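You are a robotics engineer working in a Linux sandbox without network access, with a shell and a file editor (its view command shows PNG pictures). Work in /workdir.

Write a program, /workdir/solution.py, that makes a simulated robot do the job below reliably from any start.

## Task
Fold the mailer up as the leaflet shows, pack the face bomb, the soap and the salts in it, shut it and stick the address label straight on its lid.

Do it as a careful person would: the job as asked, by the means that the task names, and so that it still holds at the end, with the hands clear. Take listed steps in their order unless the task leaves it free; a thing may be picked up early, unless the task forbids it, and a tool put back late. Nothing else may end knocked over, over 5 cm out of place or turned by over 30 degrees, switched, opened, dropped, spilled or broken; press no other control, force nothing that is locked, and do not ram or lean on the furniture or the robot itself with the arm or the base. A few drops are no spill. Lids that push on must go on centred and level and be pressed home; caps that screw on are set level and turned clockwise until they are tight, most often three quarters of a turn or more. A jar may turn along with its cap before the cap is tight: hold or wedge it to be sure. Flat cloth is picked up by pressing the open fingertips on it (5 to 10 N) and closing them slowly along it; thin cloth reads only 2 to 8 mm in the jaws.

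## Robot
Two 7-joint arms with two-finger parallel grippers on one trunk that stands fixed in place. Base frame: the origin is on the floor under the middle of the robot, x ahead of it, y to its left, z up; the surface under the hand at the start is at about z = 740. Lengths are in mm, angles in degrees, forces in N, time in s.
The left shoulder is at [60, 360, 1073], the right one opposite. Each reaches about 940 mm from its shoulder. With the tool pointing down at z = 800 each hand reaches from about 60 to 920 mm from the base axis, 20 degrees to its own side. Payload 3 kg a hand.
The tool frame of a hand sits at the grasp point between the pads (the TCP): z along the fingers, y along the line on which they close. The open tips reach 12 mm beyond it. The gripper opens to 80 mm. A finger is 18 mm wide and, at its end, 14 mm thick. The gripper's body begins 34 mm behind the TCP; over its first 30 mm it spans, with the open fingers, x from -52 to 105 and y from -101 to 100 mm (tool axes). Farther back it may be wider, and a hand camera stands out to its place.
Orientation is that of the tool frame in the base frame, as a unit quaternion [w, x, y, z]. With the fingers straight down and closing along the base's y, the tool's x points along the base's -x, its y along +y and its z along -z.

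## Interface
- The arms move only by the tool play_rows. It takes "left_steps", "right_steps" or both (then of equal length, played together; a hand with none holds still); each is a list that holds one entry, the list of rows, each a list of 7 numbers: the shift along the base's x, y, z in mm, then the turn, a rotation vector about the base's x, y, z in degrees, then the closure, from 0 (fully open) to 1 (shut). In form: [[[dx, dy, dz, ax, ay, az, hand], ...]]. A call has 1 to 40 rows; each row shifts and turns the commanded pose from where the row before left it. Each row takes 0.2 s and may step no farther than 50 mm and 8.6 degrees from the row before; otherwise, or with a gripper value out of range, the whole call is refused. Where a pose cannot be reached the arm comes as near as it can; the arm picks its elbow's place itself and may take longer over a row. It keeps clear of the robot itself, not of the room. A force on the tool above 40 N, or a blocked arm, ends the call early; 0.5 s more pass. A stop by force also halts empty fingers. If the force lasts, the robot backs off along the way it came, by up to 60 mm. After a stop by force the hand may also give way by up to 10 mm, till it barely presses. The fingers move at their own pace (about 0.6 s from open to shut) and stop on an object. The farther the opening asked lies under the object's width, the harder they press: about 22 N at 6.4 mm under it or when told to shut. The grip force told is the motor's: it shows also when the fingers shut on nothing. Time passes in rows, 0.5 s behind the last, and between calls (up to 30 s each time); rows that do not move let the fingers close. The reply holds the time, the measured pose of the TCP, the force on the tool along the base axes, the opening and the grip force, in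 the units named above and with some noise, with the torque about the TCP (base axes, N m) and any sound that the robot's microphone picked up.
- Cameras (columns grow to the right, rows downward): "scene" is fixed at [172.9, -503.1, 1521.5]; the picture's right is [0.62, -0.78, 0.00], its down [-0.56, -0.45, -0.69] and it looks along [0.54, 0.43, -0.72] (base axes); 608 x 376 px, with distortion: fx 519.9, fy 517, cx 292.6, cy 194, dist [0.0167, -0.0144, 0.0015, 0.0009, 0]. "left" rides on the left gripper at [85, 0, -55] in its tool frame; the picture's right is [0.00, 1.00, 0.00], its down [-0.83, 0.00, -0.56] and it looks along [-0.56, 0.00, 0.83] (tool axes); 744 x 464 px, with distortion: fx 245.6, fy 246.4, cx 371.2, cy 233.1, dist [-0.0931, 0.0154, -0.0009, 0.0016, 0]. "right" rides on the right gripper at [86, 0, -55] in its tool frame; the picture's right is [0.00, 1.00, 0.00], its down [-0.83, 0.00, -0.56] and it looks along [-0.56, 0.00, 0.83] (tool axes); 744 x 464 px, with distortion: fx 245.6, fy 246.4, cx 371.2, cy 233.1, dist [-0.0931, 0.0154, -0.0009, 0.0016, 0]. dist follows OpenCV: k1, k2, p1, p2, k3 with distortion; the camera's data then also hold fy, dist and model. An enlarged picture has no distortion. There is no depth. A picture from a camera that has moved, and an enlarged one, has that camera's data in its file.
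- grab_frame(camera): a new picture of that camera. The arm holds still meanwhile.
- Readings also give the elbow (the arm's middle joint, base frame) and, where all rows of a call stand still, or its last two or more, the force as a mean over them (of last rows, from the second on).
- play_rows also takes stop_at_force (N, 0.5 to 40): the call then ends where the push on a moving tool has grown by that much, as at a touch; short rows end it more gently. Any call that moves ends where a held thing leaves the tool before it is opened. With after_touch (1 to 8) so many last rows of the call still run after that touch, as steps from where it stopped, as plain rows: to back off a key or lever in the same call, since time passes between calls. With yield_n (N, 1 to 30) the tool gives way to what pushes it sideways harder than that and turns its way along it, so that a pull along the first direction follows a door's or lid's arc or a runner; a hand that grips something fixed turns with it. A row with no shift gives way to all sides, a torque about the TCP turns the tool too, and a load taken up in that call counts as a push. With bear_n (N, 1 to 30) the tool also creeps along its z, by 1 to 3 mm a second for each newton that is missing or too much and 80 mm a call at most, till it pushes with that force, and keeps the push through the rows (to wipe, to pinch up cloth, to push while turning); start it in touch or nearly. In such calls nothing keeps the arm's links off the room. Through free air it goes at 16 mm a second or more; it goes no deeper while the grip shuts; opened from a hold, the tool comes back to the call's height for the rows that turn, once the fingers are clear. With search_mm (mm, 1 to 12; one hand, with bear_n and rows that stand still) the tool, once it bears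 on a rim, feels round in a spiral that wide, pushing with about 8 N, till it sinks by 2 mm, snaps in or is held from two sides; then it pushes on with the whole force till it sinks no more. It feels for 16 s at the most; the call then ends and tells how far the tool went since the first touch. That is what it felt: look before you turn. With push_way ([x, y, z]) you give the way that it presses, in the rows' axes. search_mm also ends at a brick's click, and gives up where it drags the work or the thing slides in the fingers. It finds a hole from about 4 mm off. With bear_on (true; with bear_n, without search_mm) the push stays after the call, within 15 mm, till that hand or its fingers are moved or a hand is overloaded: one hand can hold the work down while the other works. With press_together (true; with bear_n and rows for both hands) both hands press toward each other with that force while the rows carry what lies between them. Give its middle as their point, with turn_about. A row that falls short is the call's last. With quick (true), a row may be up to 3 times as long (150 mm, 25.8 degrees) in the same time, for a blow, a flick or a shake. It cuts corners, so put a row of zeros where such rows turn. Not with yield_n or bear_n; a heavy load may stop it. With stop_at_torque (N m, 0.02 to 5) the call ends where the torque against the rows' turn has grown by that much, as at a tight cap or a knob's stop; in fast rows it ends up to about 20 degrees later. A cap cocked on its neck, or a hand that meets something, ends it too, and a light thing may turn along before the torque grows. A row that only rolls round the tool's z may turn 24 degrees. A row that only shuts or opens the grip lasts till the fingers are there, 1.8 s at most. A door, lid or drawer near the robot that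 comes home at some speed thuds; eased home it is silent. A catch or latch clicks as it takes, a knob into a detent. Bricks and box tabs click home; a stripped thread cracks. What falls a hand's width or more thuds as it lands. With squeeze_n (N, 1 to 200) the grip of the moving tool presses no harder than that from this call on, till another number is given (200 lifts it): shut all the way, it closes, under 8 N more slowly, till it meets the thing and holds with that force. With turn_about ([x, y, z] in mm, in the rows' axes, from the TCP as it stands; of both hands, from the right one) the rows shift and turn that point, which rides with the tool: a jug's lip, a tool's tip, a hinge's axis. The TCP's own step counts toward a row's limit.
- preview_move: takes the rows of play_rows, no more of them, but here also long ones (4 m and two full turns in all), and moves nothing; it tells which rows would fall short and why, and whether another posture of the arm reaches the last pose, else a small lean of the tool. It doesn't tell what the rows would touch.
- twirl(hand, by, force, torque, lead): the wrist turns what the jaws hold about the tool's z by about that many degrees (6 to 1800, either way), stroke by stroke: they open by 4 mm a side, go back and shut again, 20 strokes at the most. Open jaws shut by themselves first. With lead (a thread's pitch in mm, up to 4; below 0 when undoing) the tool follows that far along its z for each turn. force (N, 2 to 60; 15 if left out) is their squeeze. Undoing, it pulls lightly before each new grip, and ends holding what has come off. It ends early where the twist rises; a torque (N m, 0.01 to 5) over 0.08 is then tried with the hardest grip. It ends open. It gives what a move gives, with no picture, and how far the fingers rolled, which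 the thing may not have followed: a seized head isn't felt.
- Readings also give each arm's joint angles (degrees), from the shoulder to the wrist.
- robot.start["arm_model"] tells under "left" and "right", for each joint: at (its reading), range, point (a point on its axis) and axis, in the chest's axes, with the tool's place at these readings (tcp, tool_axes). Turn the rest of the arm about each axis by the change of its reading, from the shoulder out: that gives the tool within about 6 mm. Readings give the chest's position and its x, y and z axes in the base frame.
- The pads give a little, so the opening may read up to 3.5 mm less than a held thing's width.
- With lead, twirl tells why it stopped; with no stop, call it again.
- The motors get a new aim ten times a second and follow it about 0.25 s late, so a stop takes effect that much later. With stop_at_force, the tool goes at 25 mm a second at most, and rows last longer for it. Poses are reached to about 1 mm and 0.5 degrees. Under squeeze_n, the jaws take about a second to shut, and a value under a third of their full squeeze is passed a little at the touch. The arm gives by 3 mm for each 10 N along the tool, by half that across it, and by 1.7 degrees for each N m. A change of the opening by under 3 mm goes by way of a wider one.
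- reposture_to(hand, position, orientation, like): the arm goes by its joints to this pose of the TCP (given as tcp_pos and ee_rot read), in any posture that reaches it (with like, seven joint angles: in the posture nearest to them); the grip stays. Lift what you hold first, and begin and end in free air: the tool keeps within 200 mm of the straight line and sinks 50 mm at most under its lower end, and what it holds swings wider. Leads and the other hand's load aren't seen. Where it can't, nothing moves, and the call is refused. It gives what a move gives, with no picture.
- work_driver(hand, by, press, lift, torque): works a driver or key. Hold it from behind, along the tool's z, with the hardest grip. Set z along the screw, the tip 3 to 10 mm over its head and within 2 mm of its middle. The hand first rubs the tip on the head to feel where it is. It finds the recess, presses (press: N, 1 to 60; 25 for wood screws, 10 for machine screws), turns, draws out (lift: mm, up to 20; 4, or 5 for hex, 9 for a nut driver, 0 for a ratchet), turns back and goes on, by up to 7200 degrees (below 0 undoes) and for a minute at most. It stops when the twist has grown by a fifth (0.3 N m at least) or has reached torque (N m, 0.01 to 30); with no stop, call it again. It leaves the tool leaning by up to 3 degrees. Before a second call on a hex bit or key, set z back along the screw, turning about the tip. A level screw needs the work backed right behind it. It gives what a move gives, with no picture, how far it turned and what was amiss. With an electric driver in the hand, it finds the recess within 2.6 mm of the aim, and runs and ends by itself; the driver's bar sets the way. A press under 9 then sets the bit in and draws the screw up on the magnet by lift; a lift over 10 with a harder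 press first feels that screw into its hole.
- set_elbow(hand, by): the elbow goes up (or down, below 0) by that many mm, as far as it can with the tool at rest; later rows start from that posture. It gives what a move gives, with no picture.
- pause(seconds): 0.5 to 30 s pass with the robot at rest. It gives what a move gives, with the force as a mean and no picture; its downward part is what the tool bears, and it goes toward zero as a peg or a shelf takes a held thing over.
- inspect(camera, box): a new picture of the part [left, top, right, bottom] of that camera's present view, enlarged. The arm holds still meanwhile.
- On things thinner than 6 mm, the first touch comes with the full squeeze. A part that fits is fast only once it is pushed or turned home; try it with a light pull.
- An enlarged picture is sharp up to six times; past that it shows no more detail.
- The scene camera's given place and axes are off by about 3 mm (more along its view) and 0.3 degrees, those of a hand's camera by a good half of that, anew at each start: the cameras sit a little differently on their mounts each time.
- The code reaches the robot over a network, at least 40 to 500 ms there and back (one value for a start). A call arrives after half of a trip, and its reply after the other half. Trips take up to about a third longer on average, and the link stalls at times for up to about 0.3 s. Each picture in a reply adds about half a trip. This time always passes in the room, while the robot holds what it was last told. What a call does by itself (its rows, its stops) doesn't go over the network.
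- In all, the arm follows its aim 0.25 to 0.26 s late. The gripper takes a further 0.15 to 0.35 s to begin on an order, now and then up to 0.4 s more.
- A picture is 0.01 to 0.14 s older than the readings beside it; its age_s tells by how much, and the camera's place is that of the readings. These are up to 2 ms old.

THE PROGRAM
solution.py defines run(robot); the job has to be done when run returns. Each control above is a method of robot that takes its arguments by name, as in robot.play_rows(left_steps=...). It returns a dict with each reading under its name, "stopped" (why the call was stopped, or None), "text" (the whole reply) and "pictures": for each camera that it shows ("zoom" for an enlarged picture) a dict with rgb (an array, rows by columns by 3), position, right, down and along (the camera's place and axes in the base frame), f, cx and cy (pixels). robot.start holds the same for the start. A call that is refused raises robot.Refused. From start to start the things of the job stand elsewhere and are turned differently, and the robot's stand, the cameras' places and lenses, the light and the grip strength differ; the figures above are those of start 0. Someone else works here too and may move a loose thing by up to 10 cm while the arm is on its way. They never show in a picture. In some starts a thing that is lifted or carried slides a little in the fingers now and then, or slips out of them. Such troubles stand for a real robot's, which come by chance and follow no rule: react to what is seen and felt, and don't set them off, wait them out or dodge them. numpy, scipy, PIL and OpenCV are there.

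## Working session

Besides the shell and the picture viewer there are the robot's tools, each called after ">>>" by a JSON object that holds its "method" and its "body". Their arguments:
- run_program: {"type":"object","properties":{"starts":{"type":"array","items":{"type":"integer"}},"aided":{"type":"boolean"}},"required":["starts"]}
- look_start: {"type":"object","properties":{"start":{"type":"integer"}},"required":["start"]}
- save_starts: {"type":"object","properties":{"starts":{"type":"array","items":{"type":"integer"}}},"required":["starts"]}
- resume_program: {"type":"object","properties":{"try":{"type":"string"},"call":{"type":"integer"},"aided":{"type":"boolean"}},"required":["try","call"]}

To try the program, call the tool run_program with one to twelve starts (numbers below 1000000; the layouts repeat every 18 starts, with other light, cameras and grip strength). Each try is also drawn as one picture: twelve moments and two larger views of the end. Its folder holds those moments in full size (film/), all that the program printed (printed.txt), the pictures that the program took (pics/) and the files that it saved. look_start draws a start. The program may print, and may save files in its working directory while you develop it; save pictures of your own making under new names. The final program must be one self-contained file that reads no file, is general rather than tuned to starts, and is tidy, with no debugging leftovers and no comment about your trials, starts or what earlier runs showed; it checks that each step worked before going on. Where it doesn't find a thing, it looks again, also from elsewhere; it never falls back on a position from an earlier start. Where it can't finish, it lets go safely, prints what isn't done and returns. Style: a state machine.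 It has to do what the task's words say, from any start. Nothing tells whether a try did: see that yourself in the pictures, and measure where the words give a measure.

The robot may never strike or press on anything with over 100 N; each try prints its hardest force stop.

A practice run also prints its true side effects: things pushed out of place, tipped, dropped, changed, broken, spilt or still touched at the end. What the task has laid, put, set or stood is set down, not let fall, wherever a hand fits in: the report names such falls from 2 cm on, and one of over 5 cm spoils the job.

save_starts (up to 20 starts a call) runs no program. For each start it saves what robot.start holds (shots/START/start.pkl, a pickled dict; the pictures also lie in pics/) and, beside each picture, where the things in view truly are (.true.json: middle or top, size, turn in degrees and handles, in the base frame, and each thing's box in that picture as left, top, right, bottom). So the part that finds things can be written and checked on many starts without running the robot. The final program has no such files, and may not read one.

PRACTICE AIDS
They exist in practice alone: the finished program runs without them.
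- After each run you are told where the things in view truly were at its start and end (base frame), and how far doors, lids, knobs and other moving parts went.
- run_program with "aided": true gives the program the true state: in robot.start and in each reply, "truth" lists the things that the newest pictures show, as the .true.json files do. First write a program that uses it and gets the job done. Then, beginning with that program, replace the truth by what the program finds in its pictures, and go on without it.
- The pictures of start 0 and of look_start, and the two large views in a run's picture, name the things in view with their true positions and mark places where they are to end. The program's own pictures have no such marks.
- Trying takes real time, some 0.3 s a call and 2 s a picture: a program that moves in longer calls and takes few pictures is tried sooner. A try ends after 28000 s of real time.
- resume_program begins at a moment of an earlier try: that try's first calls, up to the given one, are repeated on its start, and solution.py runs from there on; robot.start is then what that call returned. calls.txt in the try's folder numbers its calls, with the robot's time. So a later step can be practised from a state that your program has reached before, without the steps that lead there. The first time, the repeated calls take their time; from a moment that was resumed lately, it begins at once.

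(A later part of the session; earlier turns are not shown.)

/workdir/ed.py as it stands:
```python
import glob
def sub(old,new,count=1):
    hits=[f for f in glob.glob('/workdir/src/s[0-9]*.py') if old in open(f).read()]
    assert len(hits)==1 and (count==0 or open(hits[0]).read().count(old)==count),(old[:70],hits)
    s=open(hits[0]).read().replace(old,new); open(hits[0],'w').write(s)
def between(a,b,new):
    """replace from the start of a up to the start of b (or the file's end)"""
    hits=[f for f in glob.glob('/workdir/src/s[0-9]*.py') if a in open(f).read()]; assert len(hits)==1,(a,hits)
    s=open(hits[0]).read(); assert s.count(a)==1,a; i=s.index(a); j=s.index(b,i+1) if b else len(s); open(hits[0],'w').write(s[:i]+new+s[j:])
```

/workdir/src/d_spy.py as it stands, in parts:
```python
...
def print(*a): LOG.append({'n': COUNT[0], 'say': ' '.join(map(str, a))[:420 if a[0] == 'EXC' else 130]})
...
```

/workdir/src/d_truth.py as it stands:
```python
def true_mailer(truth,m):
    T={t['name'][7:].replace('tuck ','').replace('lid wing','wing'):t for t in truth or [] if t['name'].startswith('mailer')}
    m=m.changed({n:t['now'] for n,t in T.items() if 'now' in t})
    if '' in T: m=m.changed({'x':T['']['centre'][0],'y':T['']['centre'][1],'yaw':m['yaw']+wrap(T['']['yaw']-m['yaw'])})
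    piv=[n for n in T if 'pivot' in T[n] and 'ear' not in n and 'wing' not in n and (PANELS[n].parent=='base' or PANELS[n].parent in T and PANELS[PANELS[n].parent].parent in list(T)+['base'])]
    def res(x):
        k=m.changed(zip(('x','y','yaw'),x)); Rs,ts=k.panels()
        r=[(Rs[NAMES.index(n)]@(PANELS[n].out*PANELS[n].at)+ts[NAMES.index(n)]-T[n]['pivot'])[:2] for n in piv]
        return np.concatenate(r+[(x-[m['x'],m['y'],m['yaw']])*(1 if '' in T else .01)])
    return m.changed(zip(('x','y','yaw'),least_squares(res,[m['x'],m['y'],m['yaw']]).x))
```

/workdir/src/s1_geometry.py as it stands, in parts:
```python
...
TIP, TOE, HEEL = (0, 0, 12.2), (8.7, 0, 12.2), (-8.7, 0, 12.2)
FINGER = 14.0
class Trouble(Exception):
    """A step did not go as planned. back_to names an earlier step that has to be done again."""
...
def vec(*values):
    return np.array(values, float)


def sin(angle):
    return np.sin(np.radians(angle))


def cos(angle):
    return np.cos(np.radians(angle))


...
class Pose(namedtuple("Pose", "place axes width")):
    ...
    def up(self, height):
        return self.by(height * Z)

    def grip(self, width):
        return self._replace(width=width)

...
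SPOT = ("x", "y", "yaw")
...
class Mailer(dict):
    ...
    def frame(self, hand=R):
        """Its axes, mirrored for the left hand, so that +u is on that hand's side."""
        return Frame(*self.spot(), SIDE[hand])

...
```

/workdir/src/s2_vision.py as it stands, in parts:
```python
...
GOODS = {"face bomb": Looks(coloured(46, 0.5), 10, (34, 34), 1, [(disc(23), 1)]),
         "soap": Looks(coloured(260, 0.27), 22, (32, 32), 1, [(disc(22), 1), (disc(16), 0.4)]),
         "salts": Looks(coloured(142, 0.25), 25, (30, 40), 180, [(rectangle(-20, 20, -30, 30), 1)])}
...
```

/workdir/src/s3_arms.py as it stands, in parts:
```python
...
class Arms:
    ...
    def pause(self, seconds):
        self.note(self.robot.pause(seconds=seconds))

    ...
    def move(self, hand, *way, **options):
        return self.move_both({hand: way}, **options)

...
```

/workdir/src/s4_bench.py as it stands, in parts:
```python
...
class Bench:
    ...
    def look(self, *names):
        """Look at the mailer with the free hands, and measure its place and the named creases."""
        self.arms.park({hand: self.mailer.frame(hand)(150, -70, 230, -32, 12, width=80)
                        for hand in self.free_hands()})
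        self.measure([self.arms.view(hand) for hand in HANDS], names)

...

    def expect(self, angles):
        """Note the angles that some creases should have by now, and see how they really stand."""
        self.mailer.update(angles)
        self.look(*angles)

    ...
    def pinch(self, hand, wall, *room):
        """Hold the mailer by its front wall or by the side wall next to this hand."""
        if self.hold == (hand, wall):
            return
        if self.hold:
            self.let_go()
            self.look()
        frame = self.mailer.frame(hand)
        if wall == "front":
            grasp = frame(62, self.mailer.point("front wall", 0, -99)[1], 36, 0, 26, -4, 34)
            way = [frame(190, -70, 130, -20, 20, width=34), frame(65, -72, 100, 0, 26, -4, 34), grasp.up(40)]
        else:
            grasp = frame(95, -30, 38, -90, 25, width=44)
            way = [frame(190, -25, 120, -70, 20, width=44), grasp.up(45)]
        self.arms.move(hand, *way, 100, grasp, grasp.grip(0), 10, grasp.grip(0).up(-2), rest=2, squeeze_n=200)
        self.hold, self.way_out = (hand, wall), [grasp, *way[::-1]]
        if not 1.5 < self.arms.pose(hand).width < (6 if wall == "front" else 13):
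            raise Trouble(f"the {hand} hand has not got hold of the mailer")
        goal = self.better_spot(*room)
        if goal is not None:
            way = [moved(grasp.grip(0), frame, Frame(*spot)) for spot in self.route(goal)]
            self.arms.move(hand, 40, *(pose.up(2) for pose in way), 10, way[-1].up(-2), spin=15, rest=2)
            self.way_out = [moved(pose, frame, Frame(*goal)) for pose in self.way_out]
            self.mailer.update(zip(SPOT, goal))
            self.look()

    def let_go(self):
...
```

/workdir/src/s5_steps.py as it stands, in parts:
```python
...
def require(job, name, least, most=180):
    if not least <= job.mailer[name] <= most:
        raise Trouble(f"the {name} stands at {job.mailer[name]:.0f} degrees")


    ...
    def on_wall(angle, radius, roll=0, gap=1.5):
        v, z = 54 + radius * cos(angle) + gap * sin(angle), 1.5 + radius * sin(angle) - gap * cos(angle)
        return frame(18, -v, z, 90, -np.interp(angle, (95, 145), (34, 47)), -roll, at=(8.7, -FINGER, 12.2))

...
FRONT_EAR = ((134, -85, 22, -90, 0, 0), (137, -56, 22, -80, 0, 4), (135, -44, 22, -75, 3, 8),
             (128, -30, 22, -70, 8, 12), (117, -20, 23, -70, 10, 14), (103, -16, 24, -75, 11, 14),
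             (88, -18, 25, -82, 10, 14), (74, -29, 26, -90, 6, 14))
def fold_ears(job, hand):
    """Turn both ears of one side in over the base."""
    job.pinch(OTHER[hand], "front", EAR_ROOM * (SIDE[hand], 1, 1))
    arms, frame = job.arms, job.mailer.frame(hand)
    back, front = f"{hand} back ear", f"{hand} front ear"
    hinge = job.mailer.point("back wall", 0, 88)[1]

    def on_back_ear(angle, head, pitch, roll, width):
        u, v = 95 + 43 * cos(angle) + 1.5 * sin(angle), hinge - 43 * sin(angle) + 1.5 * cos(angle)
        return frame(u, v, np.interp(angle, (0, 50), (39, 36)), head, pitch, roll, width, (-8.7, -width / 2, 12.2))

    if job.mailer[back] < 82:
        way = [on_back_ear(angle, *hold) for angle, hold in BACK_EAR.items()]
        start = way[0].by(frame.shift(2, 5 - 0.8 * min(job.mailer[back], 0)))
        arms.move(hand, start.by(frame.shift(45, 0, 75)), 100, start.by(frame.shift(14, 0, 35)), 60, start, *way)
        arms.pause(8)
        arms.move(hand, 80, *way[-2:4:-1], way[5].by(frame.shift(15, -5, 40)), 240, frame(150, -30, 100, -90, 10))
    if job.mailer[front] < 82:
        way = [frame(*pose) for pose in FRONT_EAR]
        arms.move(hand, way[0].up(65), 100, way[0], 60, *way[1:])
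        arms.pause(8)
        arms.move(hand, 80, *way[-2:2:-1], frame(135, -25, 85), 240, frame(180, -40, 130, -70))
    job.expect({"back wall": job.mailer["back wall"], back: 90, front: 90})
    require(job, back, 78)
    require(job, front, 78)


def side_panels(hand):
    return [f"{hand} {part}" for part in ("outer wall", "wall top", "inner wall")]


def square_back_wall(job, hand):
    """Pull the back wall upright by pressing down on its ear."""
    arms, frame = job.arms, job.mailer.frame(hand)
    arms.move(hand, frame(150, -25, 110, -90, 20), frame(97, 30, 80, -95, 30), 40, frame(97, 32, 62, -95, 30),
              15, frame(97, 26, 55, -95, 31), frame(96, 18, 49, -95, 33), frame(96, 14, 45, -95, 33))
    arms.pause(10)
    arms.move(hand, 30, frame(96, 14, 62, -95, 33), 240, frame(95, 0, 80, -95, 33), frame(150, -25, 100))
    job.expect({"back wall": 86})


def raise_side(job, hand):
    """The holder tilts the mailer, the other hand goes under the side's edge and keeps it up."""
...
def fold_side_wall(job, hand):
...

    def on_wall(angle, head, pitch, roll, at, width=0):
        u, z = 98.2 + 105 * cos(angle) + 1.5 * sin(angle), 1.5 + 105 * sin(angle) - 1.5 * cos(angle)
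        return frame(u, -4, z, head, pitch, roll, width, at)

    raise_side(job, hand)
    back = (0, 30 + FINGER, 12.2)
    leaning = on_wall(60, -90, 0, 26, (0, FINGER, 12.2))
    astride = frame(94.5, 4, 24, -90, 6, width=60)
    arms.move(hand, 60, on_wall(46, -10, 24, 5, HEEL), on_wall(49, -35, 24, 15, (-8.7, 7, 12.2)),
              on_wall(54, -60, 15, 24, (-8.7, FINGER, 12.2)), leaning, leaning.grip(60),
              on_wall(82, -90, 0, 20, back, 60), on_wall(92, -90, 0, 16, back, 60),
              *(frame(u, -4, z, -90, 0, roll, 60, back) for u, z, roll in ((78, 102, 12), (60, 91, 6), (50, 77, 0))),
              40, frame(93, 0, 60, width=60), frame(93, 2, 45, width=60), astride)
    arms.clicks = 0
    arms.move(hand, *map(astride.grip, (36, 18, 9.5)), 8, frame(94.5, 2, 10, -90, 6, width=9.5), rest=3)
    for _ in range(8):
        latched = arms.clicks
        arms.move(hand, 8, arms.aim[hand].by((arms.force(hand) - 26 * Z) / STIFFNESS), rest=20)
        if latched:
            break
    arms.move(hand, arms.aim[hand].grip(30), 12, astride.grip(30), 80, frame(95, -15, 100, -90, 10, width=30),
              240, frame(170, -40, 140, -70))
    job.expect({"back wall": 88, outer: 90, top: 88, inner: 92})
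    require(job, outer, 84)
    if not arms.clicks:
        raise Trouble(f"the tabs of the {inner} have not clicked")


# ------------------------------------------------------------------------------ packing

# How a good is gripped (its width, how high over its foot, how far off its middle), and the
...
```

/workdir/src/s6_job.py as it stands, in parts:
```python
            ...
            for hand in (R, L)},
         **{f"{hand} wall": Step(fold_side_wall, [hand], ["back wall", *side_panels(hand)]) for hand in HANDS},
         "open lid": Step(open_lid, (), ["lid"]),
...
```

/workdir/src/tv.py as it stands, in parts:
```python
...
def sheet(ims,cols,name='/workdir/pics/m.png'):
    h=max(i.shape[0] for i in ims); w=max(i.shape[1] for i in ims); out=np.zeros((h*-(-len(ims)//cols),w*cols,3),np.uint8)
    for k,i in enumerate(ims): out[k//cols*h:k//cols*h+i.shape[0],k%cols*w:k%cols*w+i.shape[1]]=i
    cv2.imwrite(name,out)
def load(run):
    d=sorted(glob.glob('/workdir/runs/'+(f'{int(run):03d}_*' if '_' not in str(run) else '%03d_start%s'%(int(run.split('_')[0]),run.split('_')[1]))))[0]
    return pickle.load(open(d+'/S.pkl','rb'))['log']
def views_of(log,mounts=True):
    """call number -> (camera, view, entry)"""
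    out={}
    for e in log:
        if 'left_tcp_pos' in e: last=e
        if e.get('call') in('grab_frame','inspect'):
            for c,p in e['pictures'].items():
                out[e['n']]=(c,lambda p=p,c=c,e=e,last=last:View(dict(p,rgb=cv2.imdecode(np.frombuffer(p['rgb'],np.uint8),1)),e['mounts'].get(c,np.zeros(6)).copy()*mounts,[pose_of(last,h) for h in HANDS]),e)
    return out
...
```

>>> {"method": "run_program", "body": {"starts": [17,12], "aided": true}}

```text
start 17: the program ran to its end; ended at 524 s after 189 calls; force stops 2, the hardest at 45 N; side effects: order box front is still touched; picture: runs/067_start17/film.png
truly, at the start (base frame, mm): mailer middle [548.0, -18.0, 741.0], turned -97.0 degrees; face bomb middle [472.0, 265.0, 756.0], turned -139.0 degrees; mailer inside top [552.0, -18.0, 743.0], turned -97.0 degrees; soap middle [556.0, 278.0, 754.0], turned -81.0 degrees; salts middle [640.0, 292.0, 755.0], turned -81.0 degrees; address label middle [600.0, -459.0, 815.0], turned -70.0 degrees; mailer right wall top middle [530.0, -177.0, 741.0], turned to 0.0 degrees (shut 90.0, open 0.0); mailer right inner wall middle [526.0, -208.0, 741.0], turned to 0.0 degrees (shut 90.0, open 0.0); mailer right outer wall middle [533.0, -144.0, 741.0], turned to -0.0 degrees (shut 90.0, open 0.0); mailer right front ear middle [453.0, -126.0, 741.0], turned to -0.0 degrees (shut 90.0, open 0.0); mailer right back ear middle [616.0, -145.0, 741.0], turned to 0.0 degrees (shut 90.0, open 0.0); mailer right lid wing middle [700.0, -144.0, 741.0], turned to 0.0 degrees (shut 90.0, open 0.0); mailer front wall middle [466.0, -8.0, 741.0], turned to 0.0 degrees (shut 90.0, open 0.0); mailer back wall middle [631.0, -27.0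, 741.0], turned to -0.0 degrees (shut 90.0, open 0.0); order pan middle [556.0, 278.0, 745.0], turned -81.0 degrees; mailer lid middle [712.0, -37.0, 741.0], turned to -0.0 degrees (shut 90.0, open 0.0)
truly, at the end (base frame, mm): mailer middle [549.0, 2.0, 742.0], turned -91.0 degrees; mailer inside top [553.0, 2.0, 743.0], turned -91.0 degrees; address label middle [600.0, -459.0, 815.0], turned -70.0 degrees; mailer left front ear middle [519.0, 98.0, 771.0], turned to 89.4 degrees (shut 90.0, open 0.0); mailer left inner wall middle [551.0, 93.0, 771.0], turned to 91.3 degrees (shut 90.0, open 0.0); mailer left wall top middle [551.0, 97.0, 800.0], turned to 88.0 degrees (shut 90.0, open 0.0); mailer left outer wall middle [551.0, 101.0, 771.0], turned to 89.5 degrees (shut 90.0, open 0.0); mailer front wall middle [493.0, 3.0, 770.0], turned to 85.9 degrees (shut 90.0, open 0.0); mailer left back ear middle [585.0, 96.0, 772.0], turned to 89.4 degrees (shut 90.0, open 0.0); mailer back wall middle [606.0, 1.0, 771.0], turned to 83.8 degrees (shut 90.0, open 0.0); mailer left lid wing middle [619.0, 109.0, 852.0], turned to 0.0 degrees (shut 90.0, open 0.0); mailer lid middle [617.0, 1.0, 851.0], turned to -1.7 degrees (shut 90.0, open 0.0); mailer right front ear middle [515.0, -92.0, 771.0], turned to 89.4 degrees (shut 90.0, open 0.0); mailer right inner wall middle [547.0, -89.0, 771.0], turned to 91.0 degrees (shut 90.0, open 0.0); mailer right wall top middle [547.0, -93.0, 800.0], turned to 88.3 degrees (shut 90.0, open 0.0); mailer right outer wall middle [547.0, -97.0, 771.0], turned to 89.5 degrees (shut 90.0, open 0.0)
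truly, parts that move: mailer right wall top turns from 90 (shut) to 0 (open) degrees: 0 at the start, 0 to 89.6 on the way, 88.3 at the end; mailer right inner wall turns from 90 (shut) to 0 (open) degrees: 0 at the start, 0 to 109.4 on the way, 91 at the end; mailer right outer wall turns from 90 (shut) to 0 (open) degrees: -0 at the start, -0 to 89.9 on the way, 89.5 at the end; mailer right front ear turns from 90 (shut) to 0 (open) degrees: -0 at the start, -39.5 to 162.6 on the way, 89.4 at the end; mailer right back ear turns from 90 (shut) to 0 (open) degrees: 0 at the start, -8 to 147.8 on the way, 89.4 at the end; mailer right lid wing turns from 90 (shut) to 0 (open) degrees: 0 at the start, 0 to 76.7 on the way, 76.7 at the end; mailer front wall turns from 90 (shut) to 0 (open) degrees: 0 at the start, 0 to 149.6 on the way, 85.9 at the end; mailer back wall turns from 90 (shut) to 0 (open) degrees: -0 at the start, -0 to 145 on the way, 83.8 at the end

start 12: the program ran to its end; ended at 688 s after 224 calls; force stops 4, the hardest at 48 N; side effects: order box front is still touched; picture: runs/067_start12/film.png
truly, at the start (base frame, mm): mailer middle [636.0, -55.0, 741.0], turned -176.0 degrees; face bomb middle [535.0, 331.0, 756.0], turned 130.0 degrees; mailer inside top [636.0, -59.0, 743.0], turned -176.0 degrees; soap middle [547.0, 247.0, 754.0], turned -172.0 degrees; salts middle [560.0, 163.0, 755.0], turned -172.0 degrees; address label middle [655.0, -390.0, 815.0], turned -110.0 degrees; mailer right lid wing middle [539.0, -227.0, 741.0], turned to 0.0 degrees (shut 90.0, open 0.0); mailer right back ear middle [523.0, -144.0, 741.0], turned to 0.0 degrees (shut 90.0, open 0.0); mailer lid middle [647.0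, -219.0, 741.0], turned to -0.0 degrees (shut 90.0, open 0.0); mailer tuck flap middle [652.0, -296.0, 741.0], turned to -0.0 degrees (shut 90.0, open 0.0); mailer back wall middle [641.0, -138.0, 741.0], turned to -0.0 degrees (shut 90.0, open 0.0); label feeder middle [695.0, -404.0, 777.0], turned -110.0 degrees; mailer right outer wall middle [508.0, -63.0, 741.0], turned to -0.0 degrees (shut 90.0, open 0.0); order pan middle [547.0, 247.0, 745.0], turned -172.0 degrees; mailer right wall top middle [476.0, -66.0, 741.0], turned to 0.0 degrees (shut 90.0, open 0.0); mailer right inner wall middle [444.0, -68.0, 741.0], turned to 0.0 degrees (shut 90.0, open 0.0)
truly, at the end (base frame, mm): mailer middle [550.0, 17.0, 742.0], turned -88.0 degrees; face bomb middle [538.0, 343.0, 756.0], turned 129.0 degrees; mailer inside top [554.0, 17.0, 744.0], turned -88.0 degrees; soap middle [548.0, 258.0, 754.0], turned -173.0 degrees; salts middle [557.0, 174.0, 755.0], turned -173.0 degrees; address label middle [705.0, -375.0, 815.0], turned -136.0 degrees; mailer left front ear middle [515.0, 111.0, 772.0], turned to 89.4 degrees (shut 90.0, open 0.0); mailer left inner wall middle [548.0, 108.0, 772.0], turned to 93.1 degrees (shut 90.0, open 0.0); mailer left wall top middle [548.0, 112.0, 801.0], turned to 86.2 degrees (shut 90.0, open 0.0); mailer left outer wall middle [547.0, 116.0, 772.0], turned to 89.5 degrees (shut 90.0, open 0.0); mailer front wall middle [494.0, 15.0, 771.0], turned to 86.1 degrees (shut 90.0, open 0.0); mailer left back ear middle [581.0, 113.0, 772.0], turned to 89.5 degrees (shut 90.0, open 0.0); mailer back wall middle [608.0, 19.0, 771.0], turned to 83.5 degrees (shut 90.0, open 0.0); mailer left lid wing middle [617.0, 127.0, 852.0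], turned to -0.0 degrees (shut 90.0, open 0.0); mailer lid middle [620.0, 19.0, 851.0], turned to -2.5 degrees (shut 90.0, open 0.0); mailer right front ear middle [521.0, -79.0, 771.0], turned to 89.4 degrees (shut 90.0, open 0.0)
truly, parts that move: mailer right lid wing turns from 90 (shut) to 0 (open) degrees: 0 at the start, -0.8 to 76 on the way, 76 at the end; mailer right back ear turns from 90 (shut) to 0 (open) degrees: 0 at the start, -6.7 to 146.9 on the way, 89.9 at the end; mailer lid turns from 90 (shut) to 0 (open) degrees: -0 at the start, -2.5 to 23.8 on the way, -2.5 at the end; mailer tuck flap turns from 90 (shut) to 0 (open) degrees: -0 at the start, -0 to 2.6 on the way, 0.8 at the end; mailer back wall turns from 90 (shut) to 0 (open) degrees: -0 at the start, -0 to 144.2 on the way, 83.5 at the end; mailer right outer wall turns from 90 (shut) to 0 (open) degrees: -0 at the start, -0 to 90.4 on the way, 90.4 at the end; mailer right wall top turns from 90 (shut) to 0 (open) degrees: 0 at the start, 0 to 87.3 on the way, 83.8 at the end; mailer right inner wall turns from 90 (shut) to 0 (open) degrees: 0 at the start, 0 to 108.3 on the way, 96.1 at the end
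```

```bash
cd /workdir; ./log 67 s
```

```text
>> 067_start12
|survey@0 |place blank@15  ; ;|front wall@38 F=0 ;F=87 feL=-11 feR=-12 ;|back crease@69 Traceback (most recent call last):
  File "/workdir/./log", line 41, in <module>
    for d in sorted(glob.glob('/workdir/runs/%03d_*/S.pkl'%int(sys.argv[1]))): print('>>',d.split('/')[-2]); show(pickle.load(open(d,'rb'))['log'],0,1e9,True)
                                                                                                             ~~~~^^^^^^^^^^^^^^^^^^^^^^^^^^^^^^^^^^^^^^^^^^^^^
  File "/workdir/./log", line 20, in show
    if brief: print(' '.join('%s=%.0f'%(SH[n],k[n])+('(true %.0f)'%m[n] if aided and abs(k[n]-m[n])>4 and e['n']-fresh.get(n,0)<3 else '?' if aided and e['n']-fresh.get(n,0)>=3 else '') for n in e['names']),f(d) if aided and np.abs(d).max()>2 else '',end=';')
                    ~~~~~~~~^^^^^^^^^^^^^^^^^^^^^^^^^^^^^^^^^^^^^^^^^^^^^^^^^^^^^^^^^^^^^^^^^^^^^^^^^^^^^^^^^^^^^^^^^^^^^^^^^^^^^^^^^^^^^^^^^^^^^^^^^^^^^^^^^^^^^^^^^^^^^^^^^^^^^^^^^^^^^^^^^^^^^^^^^^^^^^^^^^
  File "/workdir/./log", line 20, in <genexpr>
    if brief: print(' '.join('%s=%.0f'%(SH[n],k[n])+('(true %.0f)'%m[n] if aided and abs(k[n]-m[n])>4 and e['n']-fresh.get(n,0)<3 else '?' if aided and e['n']-fresh.get(n,0)>=3 else '') for n in e['names']),f(d) if aided and np.abs(d).max()>2 else '',end=';')
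                                        ~~^^^
KeyError: 'rock'
```

```bash
cd /workdir; python3 - <<'E'
s=open('log').read()
s=s.replace("SH={","SH={'rock':'rock',")
s=s.replace("""        if brief:
            if extra""","""        extra=re.sub(r'stopped in row (\\d+) \\((.)\\w+ hand\\): limit at 40 N',r'JOLT \\2 r\\1',extra).replace('hand out of reach, approached as far as the arm can','').replace('heard: ','')
        if brief:
            if extra""")
open('log','w').write(s)
E
./log 67 s
```

```text
>> 067_start12
|survey@0 |place blank@15  ; ;|front wall@38 F=0 ;F=87 feL=-11 feR=-12 ;|back crease@69 B=19? rock=0? lid=4? flap=1? (-3,2,0);|back wall@85 B=86? lid=12 flap=0 beL=-8 beR=-7 ;|right ears@100  ;B=73 beR=88? feR=92 ;|left ears@115  ; ;B=72 beL=92? feL=95 ;|left wall@136 B=84 ;[148 stopped in row 4 (left hand): the held thing left the tool] [151 stopped in row 3 (left hand): the held thing left the tool] [154 click, click] B=82 oL=88? tL=84? iL=92? ;|right wall@159  ; ;B=89 ;[180 stopped in row 17 (right hand): limit at 48 N] [182 stopped in row 3 (right hand): limit at 43 N] !182 right wall: stopped in row 3 (right hand): the force on the tool passed its limit at 43 N |recover@182 B=82(true 90) oR=46? tR=-11? iR=2? (3,-3,1);|right wall@186 B=87(true 91) ;[198 stopped in row 17 (right hand): limit at 46 N] [200 stopped in row 3 (right hand): limit at 43 N] !200 right wall: stopped in row 3 (right hand): the force on the tool passed its limit at 43 N |recover@200 B=83(true 90) oR=35? tR=-8? iR=2? (2,12,1);|right wall@204 B=87 (-0,3,0);[216 stopped in row 6 (right hand): the held thing left the tool] [219 click, click] B=72(true 84) oR=90? tR=30? iR=92? ;|open lid@224 t=686 cpu=53
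>> 067_start17
|survey@0 |place blank@15  ;|front wall@24 F=0 ;[49 JOLT l r3] F=89 feL=-18 feR=-18 ;|back crease@57 B=19? rock=0? lid=6? flap=1? (-4,-0,-0);|back wall@71 B=88? lid=14 flap=0 beL=-9 beR=-8? ;|right ears@84 B=85 beR=0? feR=98 ;!95 right ears: the right back ear stands at 0 degrees |recover@95 B=85 beR=0? feR=97 ;|right ears@98 B=74 beR=87? feR=77 ;!105 right ears: the right front ear stands at 77 degrees |recover@105 B=74 beR=88? feR=78 ;|right ears@108 B=74 beR=87? feR=97 ;|left ears@114  ;B=73 beL=90? feL=100(true 95) ;|left wall@129 B=84 ;[141 stopped in row 4 (left hand): the held thing left the tool] [144 click, click] B=81 oL=88? tL=90? iL=92? (-1,-2,-0);|right wall@149  ; (-3,0,0);B=88 ;[169 stopped in row 17 (right hand): limit at 45 N] [173 stopped in row 9 (right hand): the held thing left the tool] [181 click, click stopped in row 16 (right hand): the held thing left the tool] B=73(true 84) oR=93? tR=88? iR=92? ;|open lid@189 t=524 cpu=38
```

```bash
cd /workdir; ./log 67_17 84 105 | cut -c1-150; ./log 67_17 130 186 | cut -c1-150| grep -v -e look -e park -e seen
```

```text
84 look:704 M(-1,-3,-0)  
   seen (541,-23,264) (0.0,-0.3,-0.2) B=88 lid=14 flap=0 beL=-9 beR=-8
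!84 == right ears
85 pinch:773 L(-61,-55,37)(1,-1,7)w3 R(151,-66,230)w80 M(-3,3,2) B=85 
86 fold_ears:1016 L(-61,-55,37)(1,2,7)w3 R(48,27,31)w20 M(-2,4,2) beR=0 
87 fold_ears:1017 M(-2,4,2)  
88 fold_ears:1018 R(151,-31,99) M(-2,4,2)  
89 fold_ears:1021 L(-62,-54,37)(-2,-2,7)w3 R(76,-28,27) M(-4,4,2) feR=163 
90 fold_ears:1022 M(-3,4,2)  
91 fold_ears:1023 R(180,-39,131) M(-3,4,2) feR=96 
92 park:647 L(-62,-54,37)(2,1,6)w3 R(151,-70,232)w80 M(-3,4,2)  
93 park:652 M(-3,4,2)  
94 look:704 M(-3,4,2)  
95 look:704 M(-3,4,2)  
   seen (545,-20,266) (0.1,-0.2,-0.3) B=85 beR=0 feR=98
!95 right ears: the right back ear stands at 0 degrees
!95 == recover
   seen (545,-20,266) (0.2,-0.1,-0.3) B=85 beR=0 feR=97
!98 == right ears
99 fold_ears:1016 L(-60,-57,37)(-2,-1,6)w3 R(47,29,32)w19 B=76 beR=148 
101 fold_ears:1018 L(-60,-57,37)(1,0,7)w3 R(149,-29,101) feR=78 beR=88 
102 park:647 R(149,-70,230)w80  
   seen (545,-20,266) (0.2,0.6,-0.3) B=74 beR=87 feR=77
!105 right ears: the right front ear stands at 77 degrees
!105 == recover
t=524 cpu=38
130 square_back_wall:1036 L(-96,14,47)(0,-0,7) B=92 
132 square_back_wall:1039 L(-150,-25,100)  
136 raise_side:1060 L(-239,-3,109)  
137 raise_side:1061 L(-239,-5,59) R(70,-57,64)w3 M(3,1,0) F=80 oR=4 
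138 raise_side:1062 L(-211,-3,60)(-5,1,1) R(71,-57,63)(5,-1,-1)w3 M(5,1,0)  
139 raise_side:1063 L(-181,-3,60) R(62,-55,37)(3,-1,7)w3 M(2,1,0) F=86 oL=36 tL=10 iL=9 oR=1 
140 fold_side_wall:1082 L(-94,4,25)w60 M(1,2,-0) beL=90 oL=90 tL=93 iL=52 
141 fold_side_wall:1088 L(-95,5,26)w11 R(60,-55,37)w3 M(0,2,0) feL=90 tL=71 iL=108 stopped in row 4 (left hand): the held thing left the tool
142 fold_side_wall:1088 R(61,-55,37)(-2,-1,7)w3 tL=75 
143 fold_side_wall:1088 L(-95,4,24)w18 iL=104 
144 fold_side_wall:1088 L(-94,3,17)(-3,-2,17)w10 tL=81 iL=98 click, click
145 fold_side_wall:1091 L(-94,3,16)(-3,-1,23)w10 tL=89 iL=91 
146 fold_side_wall:1094 L(-170,-40,139)  
!149 == right wall
150 let_go:790 L(-154,-68,228)w80 R(186,-69,131)(2,0,-0)w34 M(-2,2,-0)  
154 pinch:773 L(-62,-55,35)(-1,-1,4)w3 M(-2,3,2)  
155 pinch:780 L(-83,-61,35)(0,0,5)w3 M(-26,0,5)  
159 square_back_wall:1036 R(96,15,47)(0,-1,6) M(0,3,-1)  
160 square_back_wall:1038 M(0,3,-0)  
161 square_back_wall:1039 R(150,-24,99) M(0,3,-0)  
165 raise_side:1060 R(239,-2,107)  
166 raise_side:1061 L(-70,-57,62)w3 R(240,-3,58) M(-7,-0,0)  
167 raise_side:1062 R(210,-3,58) M(-7,-0,0)  
168 raise_side:1063 L(-62,-54,35)(-2,-1,4)w3 R(182,-3,59) oR=37 tR=10 iR=9 
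169 fold_side_wall:1082 L(-75,-51,36)(-2,-1,3)w3 R(155,5,96)(-2,3,-2)w55 M(-16,6,2) wgR=33 oR=71 tR=3 iR=2 stopped in row 17 (right hand): limit at 45
170 fold_side_wall:1082 L(-63,-55,35)(-4,2,2)w3 R(157,4,96)(3,-1,1)w55 M(-3,3,1) wgR=52 oR=76 
171 fold_side_wall:1082 L(-62,-56,35)(-4,-1,3)w3 R(149,-5,93)(3,3,2)w60 wgR=70 oR=83 
172 fold_side_wall:1082 L(-62,-55,35)(1,1,4)w3 R(95,2,25)(0,-1,2)w60 feR=91 oR=89 tR=90 iR=57 
173 fold_side_wall:1088 L(-62,-55,35)w3 R(95,2,22)w13 tR=69 iR=109 stopped in row 9 (right hand): the held thing left the tool
175 fold_side_wall:1088 R(93,2,19)(-3,-1,0)w10  
176 fold_side_wall:1088 R(93,3,18)(1,-3,19)w10  
177 fold_side_wall:1091 R(93,3,18)(1,-2,25)w10 M(-1,2,0)  
178 fold_side_wall:1091 R(93,2,18)(-1,2,24)w10  
179 fold_side_wall:1091 R(93,2,18)(1,-1,26)w10  
181 fold_side_wall:1091 M(-2,1,-0) tR=88 iR=93 click, click stopped in row 16 (right hand): the held thing left the tool
182 fold_side_wall:1091 R(94,2,16)w10 M(-1,2,0)  
183 fold_side_wall:1091 R(94,2,16)(2,1,22)w10 M(-1,2,0)  
184 fold_side_wall:1091 M(-2,2,0)  
185 fold_side_wall:1091 R(94,2,16)(-1,1,25)w10 M(-2,2,0)  
186 fold_side_wall:1094 R(170,-40,140) B=84 wgR=77 
t=524 cpu=38
```

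```bash
cd /workdir; python3 - <<'E'
from ed import *
sub('''0, -99)[1], 36, 0, 26, -4, 34)''','''0, -99)[1], 36, 2, 26, -4, 34)''')
sub('''            self.mailer.update(zip(SPOT, goal))
            self.look()
''','''            self.mailer.update(zip(SPOT, goal))
        self.look()
''')
sub('''    if job.mailer[front] < 82:
        way = [frame(*pose) for pose in FRONT_EAR]
        arms.move(hand, way[0].up(65), 100, way[0], 60, *way[1:])
        arms.pause(8)
        arms.move(hand, 80, *way[-2:2:-1], frame(135, -25, 85), 240, frame(180, -40, 130, -70))
    job.expect({"back wall": job.mailer["back wall"], back: 90, front: 90})''','''    if min(job.mailer[back], job.mailer[front]) < 82:
        way = [frame(*pose) for pose in FRONT_EAR]
        arms.move(hand, way[0].up(65), 100, way[0], 60, *way[1:], rest=20)
        arms.move(hand, 80, *way[-2:2:-1], frame(135, -25, 85), 240, frame(180, -40, 130, -70))
    job.expect({"back wall": 74, back: 88, front: 92}, "lid")''')
sub('''    def expect(self, angles):
        """Note the angles that some creases should have by now, and see how they really stand."""
        self.mailer.update(angles)
        self.look(*angles)''','''    def expect(self, angles, *others):
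        """Note the angles that some creases should have by now, and see how they and others stand."""
        self.mailer.update(angles)
        self.look(*angles, *others)''')
sub('job.expect({"back wall": 86})','job.expect({"back wall": 86}, "lid")')
between("    def on_wall(angle, head, pitch, roll, at, width=0):","    arms.clicks = 0",'''    def on_wall(angle, head, pitch, roll, at, width=0):
        u, z = 98.2 + 105 * cos(angle) + 1.5 * sin(angle), 1.5 + 105 * sin(angle) - 1.5 * cos(angle)
        return frame(u, -10, z, head, pitch, roll, width, at)

    raise_side(job, hand)
    back = (0, 30 + FINGER, 12.2)
    leaning = on_wall(60, -84, 15, 26, (0, FINGER, 12.2))
    astride = frame(94.5, 4, 24, -90, 6, width=60)
    arms.move(hand, 60, on_wall(46, -10, 24, 5, HEEL), on_wall(49, -35, 24, 15, (-8.7, 7, 12.2)),
              on_wall(54, -60, 18, 24, (-8.7, FINGER, 12.2)), leaning, leaning.grip(60),
              on_wall(82, -88, 15, 20, back, 60), on_wall(92, -90, 15, 16, back, 60),
              *(frame(u, -10, z, -90, 15, roll, 60, back) for u, z, roll in ((78, 102, 12), (60, 91, 6), (50, 77, 0))),
              40, frame(93, -5, 60, -90, 10, width=60), frame(93, -2, 45, -90, 8, width=60), astride)
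''')
sub('''    job.expect({"back wall": 88, outer: 90, top: 88, inner: 92})
    require(job, outer, 84)
    if not arms.clicks:
        raise Trouble(f"the tabs of the {inner} have not clicked")
''','''    if not arms.clicks:
        raise Trouble(f"the tabs of the {inner} have not clicked")
    job.mailer.update({top: 88, inner: 92, f"{hand} back ear": 90, f"{hand} front ear": 90})
    job.expect({"back wall": 83, outer: 90}, "lid")
    require(job, outer, 82)
''')
sub('["back wall", *side_panels(hand)]','["back wall", "lid", *side_panels(hand)]')
E
cat > src/t7.py <<'E'
import sys
from tv import *
prev={}
for e in load(sys.argv[1]):
    for t in e.get('truth') or []:
        if t['name'] in(*GOODS,'order pan','address label'):
            c=vec(*t.get('centre',t.get('top',[0,0,0])))
            if t['name'] in prev and np.abs(c-prev[t['name']]).max()>2: print(e['n'],t['name'],c,t.get('yaw'),end='; '); prev[t['name']]=c
            prev.setdefault(t['name'],c)
E
cd src; python3 t7.py 67_12; cd ..; ./log 67_12 115 125 | cut -c1-140; ./mk "@67_12:left wall"
```

```text
20 address label [ 655. -390.  818.] -110.0; 21 address label [ 657. -389.  815.] -111.0; 22 address label [ 694. -378.  815.] -130.0; 23 address label [ 705. -375.  815.] -136.0; 198 face bomb [537. 338. 756.] 129.0; 198 soap [547. 253. 754.] -173.0; 198 salts [558. 169. 755.] -173.0; 215 face bomb [538. 343. 756.] 129.0; 215 soap [548. 258. 754.] -173.0; 215 salts [557. 174. 755.] -173.0;    seen (521,-116,277) (-0.3,1.7,0.2) B=73 beR=88 feR=92
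!115 == left ears
116 let_go:790 L(-190,-67,131)w34  
117 park:647 L(-150,-71,231)w80  
   seen (520,-116,277) (-0.2,1.4,0.0) 
122 pinch:773 R(62,-57,35)(0,-0,2)w3 M(2,1,-2)  
123 pinch:780 R(61,-66,35)(0,0,5)w3 M(14,3,-13)  
124 park:647 R(61,-56,35)(-1,1,5)w3 M(2,2,-2)  
125 park:652 M(2,2,-2)  
t=686 cpu=53
067_start12 136 left wall
```

>>> {"method": "resume_program", "body": {"try": "067_start12", "call": 136, "aided": true}}

```text
start 12: the program ran to its end; ended at 1084 s after 267 calls; force stops 0; side effects: none; picture: runs/068_start12/film.png
truly, at the start (base frame, mm): mailer middle [636.0, -55.0, 741.0], turned -176.0 degrees; face bomb middle [535.0, 331.0, 756.0], turned 130.0 degrees; mailer inside top [636.0, -59.0, 743.0], turned -176.0 degrees; soap middle [547.0, 247.0, 754.0], turned -172.0 degrees; salts middle [560.0, 163.0, 755.0], turned -172.0 degrees; address label middle [655.0, -390.0, 815.0], turned -110.0 degrees; mailer right lid wing middle [539.0, -227.0, 741.0], turned to 0.0 degrees (shut 90.0, open 0.0); mailer right back ear middle [523.0, -144.0, 741.0], turned to 0.0 degrees (shut 90.0, open 0.0); mailer lid middle [647.0, -219.0, 741.0], turned to -0.0 degrees (shut 90.0, open 0.0); mailer tuck flap middle [652.0, -296.0, 741.0], turned to -0.0 degrees (shut 90.0, open 0.0); mailer back wall middle [641.0, -138.0, 741.0], turned to -0.0 degrees (shut 90.0, open 0.0); label feeder middle [695.0, -404.0, 777.0], turned -110.0 degrees; mailer right outer wall middle [508.0, -63.0, 741.0], turned to -0.0 degrees (shut 90.0, open 0.0); order pan middle [547.0, 247.0, 745.0], turned -172.0 degrees; mailer right wall top middle [476.0, -66.0, 741.0], turned to 0.0 degrees (shut 90.0, open 0.0); mailer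 right inner wall middle [444.0, -68.0, 741.0], turned to 0.0 degrees (shut 90.0, open 0.0)
truly, at the end (base frame, mm): mailer middle [540.0, -6.0, 741.0], turned -94.0 degrees; address label middle [538.0, 2.0, 799.0], turned -104.0 degrees; label feeder middle [735.0, -406.0, 777.0], turned -136.0 degrees; mailer left wall top middle [548.0, 89.0, 800.0], turned to 86.3 degrees (shut 90.0, open 0.0); mailer left front ear middle [516.0, 92.0, 771.0], turned to 89.4 degrees (shut 90.0, open 0.0); mailer left lid wing middle [549.0, 81.0, 776.0], turned to 90.0 degrees (shut 90.0, open 0.0); mailer left outer wall middle [548.0, 93.0, 771.0], turned to 89.5 degrees (shut 90.0, open 0.0); mailer left inner wall middle [548.0, 86.0, 771.0], turned to 93.0 degrees (shut 90.0, open 0.0); mailer lid middle [542.0, -6.0, 797.0], turned to 92.2 degrees (shut 90.0, open 0.0); mailer front wall middle [485.0, -1.0, 770.0], turned to 85.9 degrees (shut 90.0, open 0.0); mailer tuck flap middle [490.0, -2.0, 769.0], turned to 87.2 degrees (shut 90.0, open 0.0); order pan middle [548.0, 238.0, 745.0], turned -172.0 degrees; mailer back wall middle [594.0, -10.0, 771.0], turned to 90.4 degrees (shut 90.0, open 0.0); mailer right wall top middle [533.0, -101.0, 800.0], turned to 85.8 degrees (shut 90.0, open 0.0); mailer right inner wall middle [533.0, -97.0, 772.0], turned to 93.5 degrees (shut 90.0, open 0.0); mailer right outer wall middle [533.0, -104.0, 771.0], turned to 89.5 degrees (shut 90.0, open 0.0)
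truly, parts that move: mailer right lid wing turns from 90 (shut) to 0 (open) degrees: 0 at the start, 0 to 148.8 on the way, 88.9 at the end; mailer right back ear turns from 90 (shut) to 0 (open) degrees: 0 at the start, -6.7 to 146.9 on the way, 89.5 at the end; mailer lid turns from 90 (shut) to 0 (open) degrees: -0 at the start, -32.8 to 92.2 on the way, 92.2 at the end; mailer tuck flap turns from 90 (shut) to 0 (open) degrees: -0 at the start, -0 to 110 on the way, 87.2 at the end; mailer back wall turns from 90 (shut) to 0 (open) degrees: -0 at the start, -0 to 144.2 on the way, 90.4 at the end; mailer right outer wall turns from 90 (shut) to 0 (open) degrees: -0 at the start, -0 to 90.1 on the way, 89.5 at the end; mailer right wall top turns from 90 (shut) to 0 (open) degrees: 0 at the start, 0 to 88.3 on the way, 85.8 at the end; mailer right inner wall turns from 90 (shut) to 0 (open) degrees: 0 at the start, 0 to 105.3 on the way, 93.5 at the end
```

```bash
cd /workdir; ./log 68 s
```

```text
>> 068_start12
|left wall@136 B=87 lid=8 ;[148 stopped in row 5 (left hand): the held thing left the tool] [151 click, click] B=85 oL=89? lid=8 ;|right wall@157  ; ;B=92 lid=8 ;[180 stopped in row 6 (right hand): the held thing left the tool] [183 click, click stopped in row 12 (right hand): the held thing left the tool] B=83 oR=91? lid=-3 ;|open lid@192 lid=-13 ;|face bomb@197  ;|soap@210  ;|salts@221  ;|left wing@232  (2,-0,0);lid=4(true -1) wgL=94 ;|right wing@243  ; (2,2,-0);lid=3 wgR=88? ;|flap@257 lid=-2? flap=47 ;|shut lid@265 lid=103? flap=70? ;|label@286 !314 label: the label does not lie straight on the lid |recover@314  ;|label@320 !348 label: the label does not lie straight on the lid |recover@348  ;|label@354 !382 label: the label does not lie straight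 on the lid |recover@382  ;|label@388 !396 label: the label has moved |recover@396  ;|label@399 [402 right : row 15 (row 15: the arm is stretched; short by 6.0 mm and 6.0 degrees)] !402 label: the right hand cannot reach |give up@402 !402 Not done: label [403 right : row 2 (row 2: the arm is stretched; short by 9.0 mm and 0.0 degrees)] t=1084 cpu=30
```

```bash
cd /workdir; ./log 68 265 314 | cut -c1-140 | grep -v -e look: -e park; cd src; python3 t7.py 68 | cut -c1-1500; cat > sv.py <<'E'
"""sv RUN [cols scale] call:cam ... : show raw pictures"""
import sys
from tv import *
log=load(sys.argv[1]); cols,sc=int(sys.argv[2]),float(sys.argv[3]); ims=[]
for a in sys.argv[4:]:
    if '_' in a: log=load(a); continue
    e=[e for e in log if e['n']>=int(a) and e.get('pictures')][0]
    for c,p in e['pictures'].items():
        im=cv2.imdecode(np.frombuffer(p['rgb'],np.uint8),1)[...,::-1]; im=cv2.resize(im,None,fx=sc,fy=sc,interpolation=cv2.INTER_AREA); cv2.putText(im,'%d %s'%(e['n'],c),(5,18),0,.6,(0,0,255),2); ims.append(im)
sheet(ims,cols)
E
python3 sv.py 68 3 .7 230 284 285 286 288 314
```

```text
   seen (540,-3,267) (-0.4,0.3,-0.0) lid=-2 flap=47
!265 == shut lid
266 shut_lid:1219 L(-16,42,251)w76 R(106,109,96)w60  
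267 shut_lid:1221 L(-15,-15,149)(-1,0,4)w76 lid=25 flap=82 
268 shut_lid:1222 R(36,95,25)w60 B=88 
269 shut_lid:1225 L(-15,-27,132)(-0,-3,6)w76 lid=34 flap=95 
270 shut_lid:1225 L(-15,-36,116)(-1,-4,5)w76 R(35,97,27)(-1,3,2)w59 lid=43 flap=105 
271 shut_lid:1225 L(-14,-42,102)(-1,-5,4)w76 lid=51 flap=110 
272 shut_lid:1225 L(-15,-47,86)(-0,-3,2)w76 R(35,102,25)(-0,3,4)w59 lid=56 
273 shut_lid:1225 L(-14,-52,73)(-0,-3,2)w76 R(35,106,27)(-1,3,5)w59 M(0,2,-0) lid=63 flap=107 
274 shut_lid:1225 L(-15,-56,65)(1,-3,1)w76 R(35,108,26)(-0,2,9)w59 lid=67 flap=103 
275 shut_lid:1228 L(-170,-90,150)w76 wgR=88 
276 shut_lid:1230 R(35,109,22)(1,1,12)w59 lid=70 
277 shut_lid:1230 R(35,109,17)(1,2,8)w59 B=90 lid=80 
278 shut_lid:1230 lid=83 
279 shut_lid:1230 R(34,110,14)(0,1,7)w59 lid=88 
280 shut_lid:1230 R(34,110,13)(1,0,11)w59  
281 shut_lid:1233 R(61,81,160)w60  
   seen (540,-4,266) (0.1,0.0,0.1) lid=103 flap=70
!286 == label
287 look_down:697 L(-150,-72,230)w80 R(306,132,208)w80 flap=90 
289 stick_label:1265 R(346,165,77)w36  
290 stick_label:1266 R(347,165,80)(0,0,3)w6  
291 stick_label:1267 R(79,39,169)  
292 stick_label:1267 R(-1,-1,133)  
293 stick_label:1269 R(-1,-26,76)  
294 stick_label:1271 L(-2,23,66)(-0,-2,8) lid=92 flap=87 
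295 stick_label:1273 L(-3,23,65)(0,2,4) R(-1,-22,79)w12  
296 stick_label:1274 L(-3,23,64)(-1,-2,6) R(150,-100,171)  
297 ease:634 L(-31,-1,120)  
298 press_lid:1243 L(0,32,71)  
299 press_lid:1244 L(-0,33,61)  
300 press_lid:1245 L(-1,34,82)  
301 press_lid:1243 L(0,18,70)  
302 press_lid:1244 L(0,18,60)  
303 press_lid:1245 L(-0,18,81)  
304 press_lid:1243 L(-1,2,70)  
305 press_lid:1244 L(0,2,60)  
306 press_lid:1245 L(-0,2,81)  
307 press_lid:1243 L(-1,-13,71)  
308 press_lid:1244 L(-1,-13,59)  
309 press_lid:1245 L(0,-14,81)  
310 press_lid:1243 L(1,-30,70)  
311 press_lid:1244 L(1,-30,58)  
312 press_lid:1245 L(-1,-30,81)  
313 look_down:697 L(-6,69,193)w80  
!314 label: the label does not lie straight on the lid
!314 == recover
t=1084 cpu=30
206 face bomb [536. 334. 756.] 129.0; 206 soap [548. 239. 754.] -172.0; 206 salts [560. 154. 755.] -171.0; 206 order pan [548. 238. 745.] -172.0; 207 face bomb [554.  39. 770.] 127.0; 208 face bomb [554.  39. 758.] 127.0; 209 face bomb [554.  41. 755.] 126.0; 218 soap [553. -49. 772.] -178.0; 219 soap [555. -50. 757.] -178.0; 220 soap [555. -51. 753.] -178.0; 229 salts [536.  -3. 768.] -94.0; 230 salts [536.  -2. 758.] -94.0; 231 face bomb [557.  46. 755.] 120.0; 231 salts [536.  -2. 754.] -94.0; 290 address label [ 707. -376.  823.] -136.0; 291 address label [592. -84. 885.] -107.0; 292 address label [558.   0. 849.] -102.0; 293 address label [544.   2. 814.] -102.0; 295 address label [546.   2. 811.] -104.0; 296 address label [538.   4. 801.] -104.0; 364 face bomb [558.  43. 755.] 120.0; 364 salts [537.  -5. 754.] -95.0; 
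```

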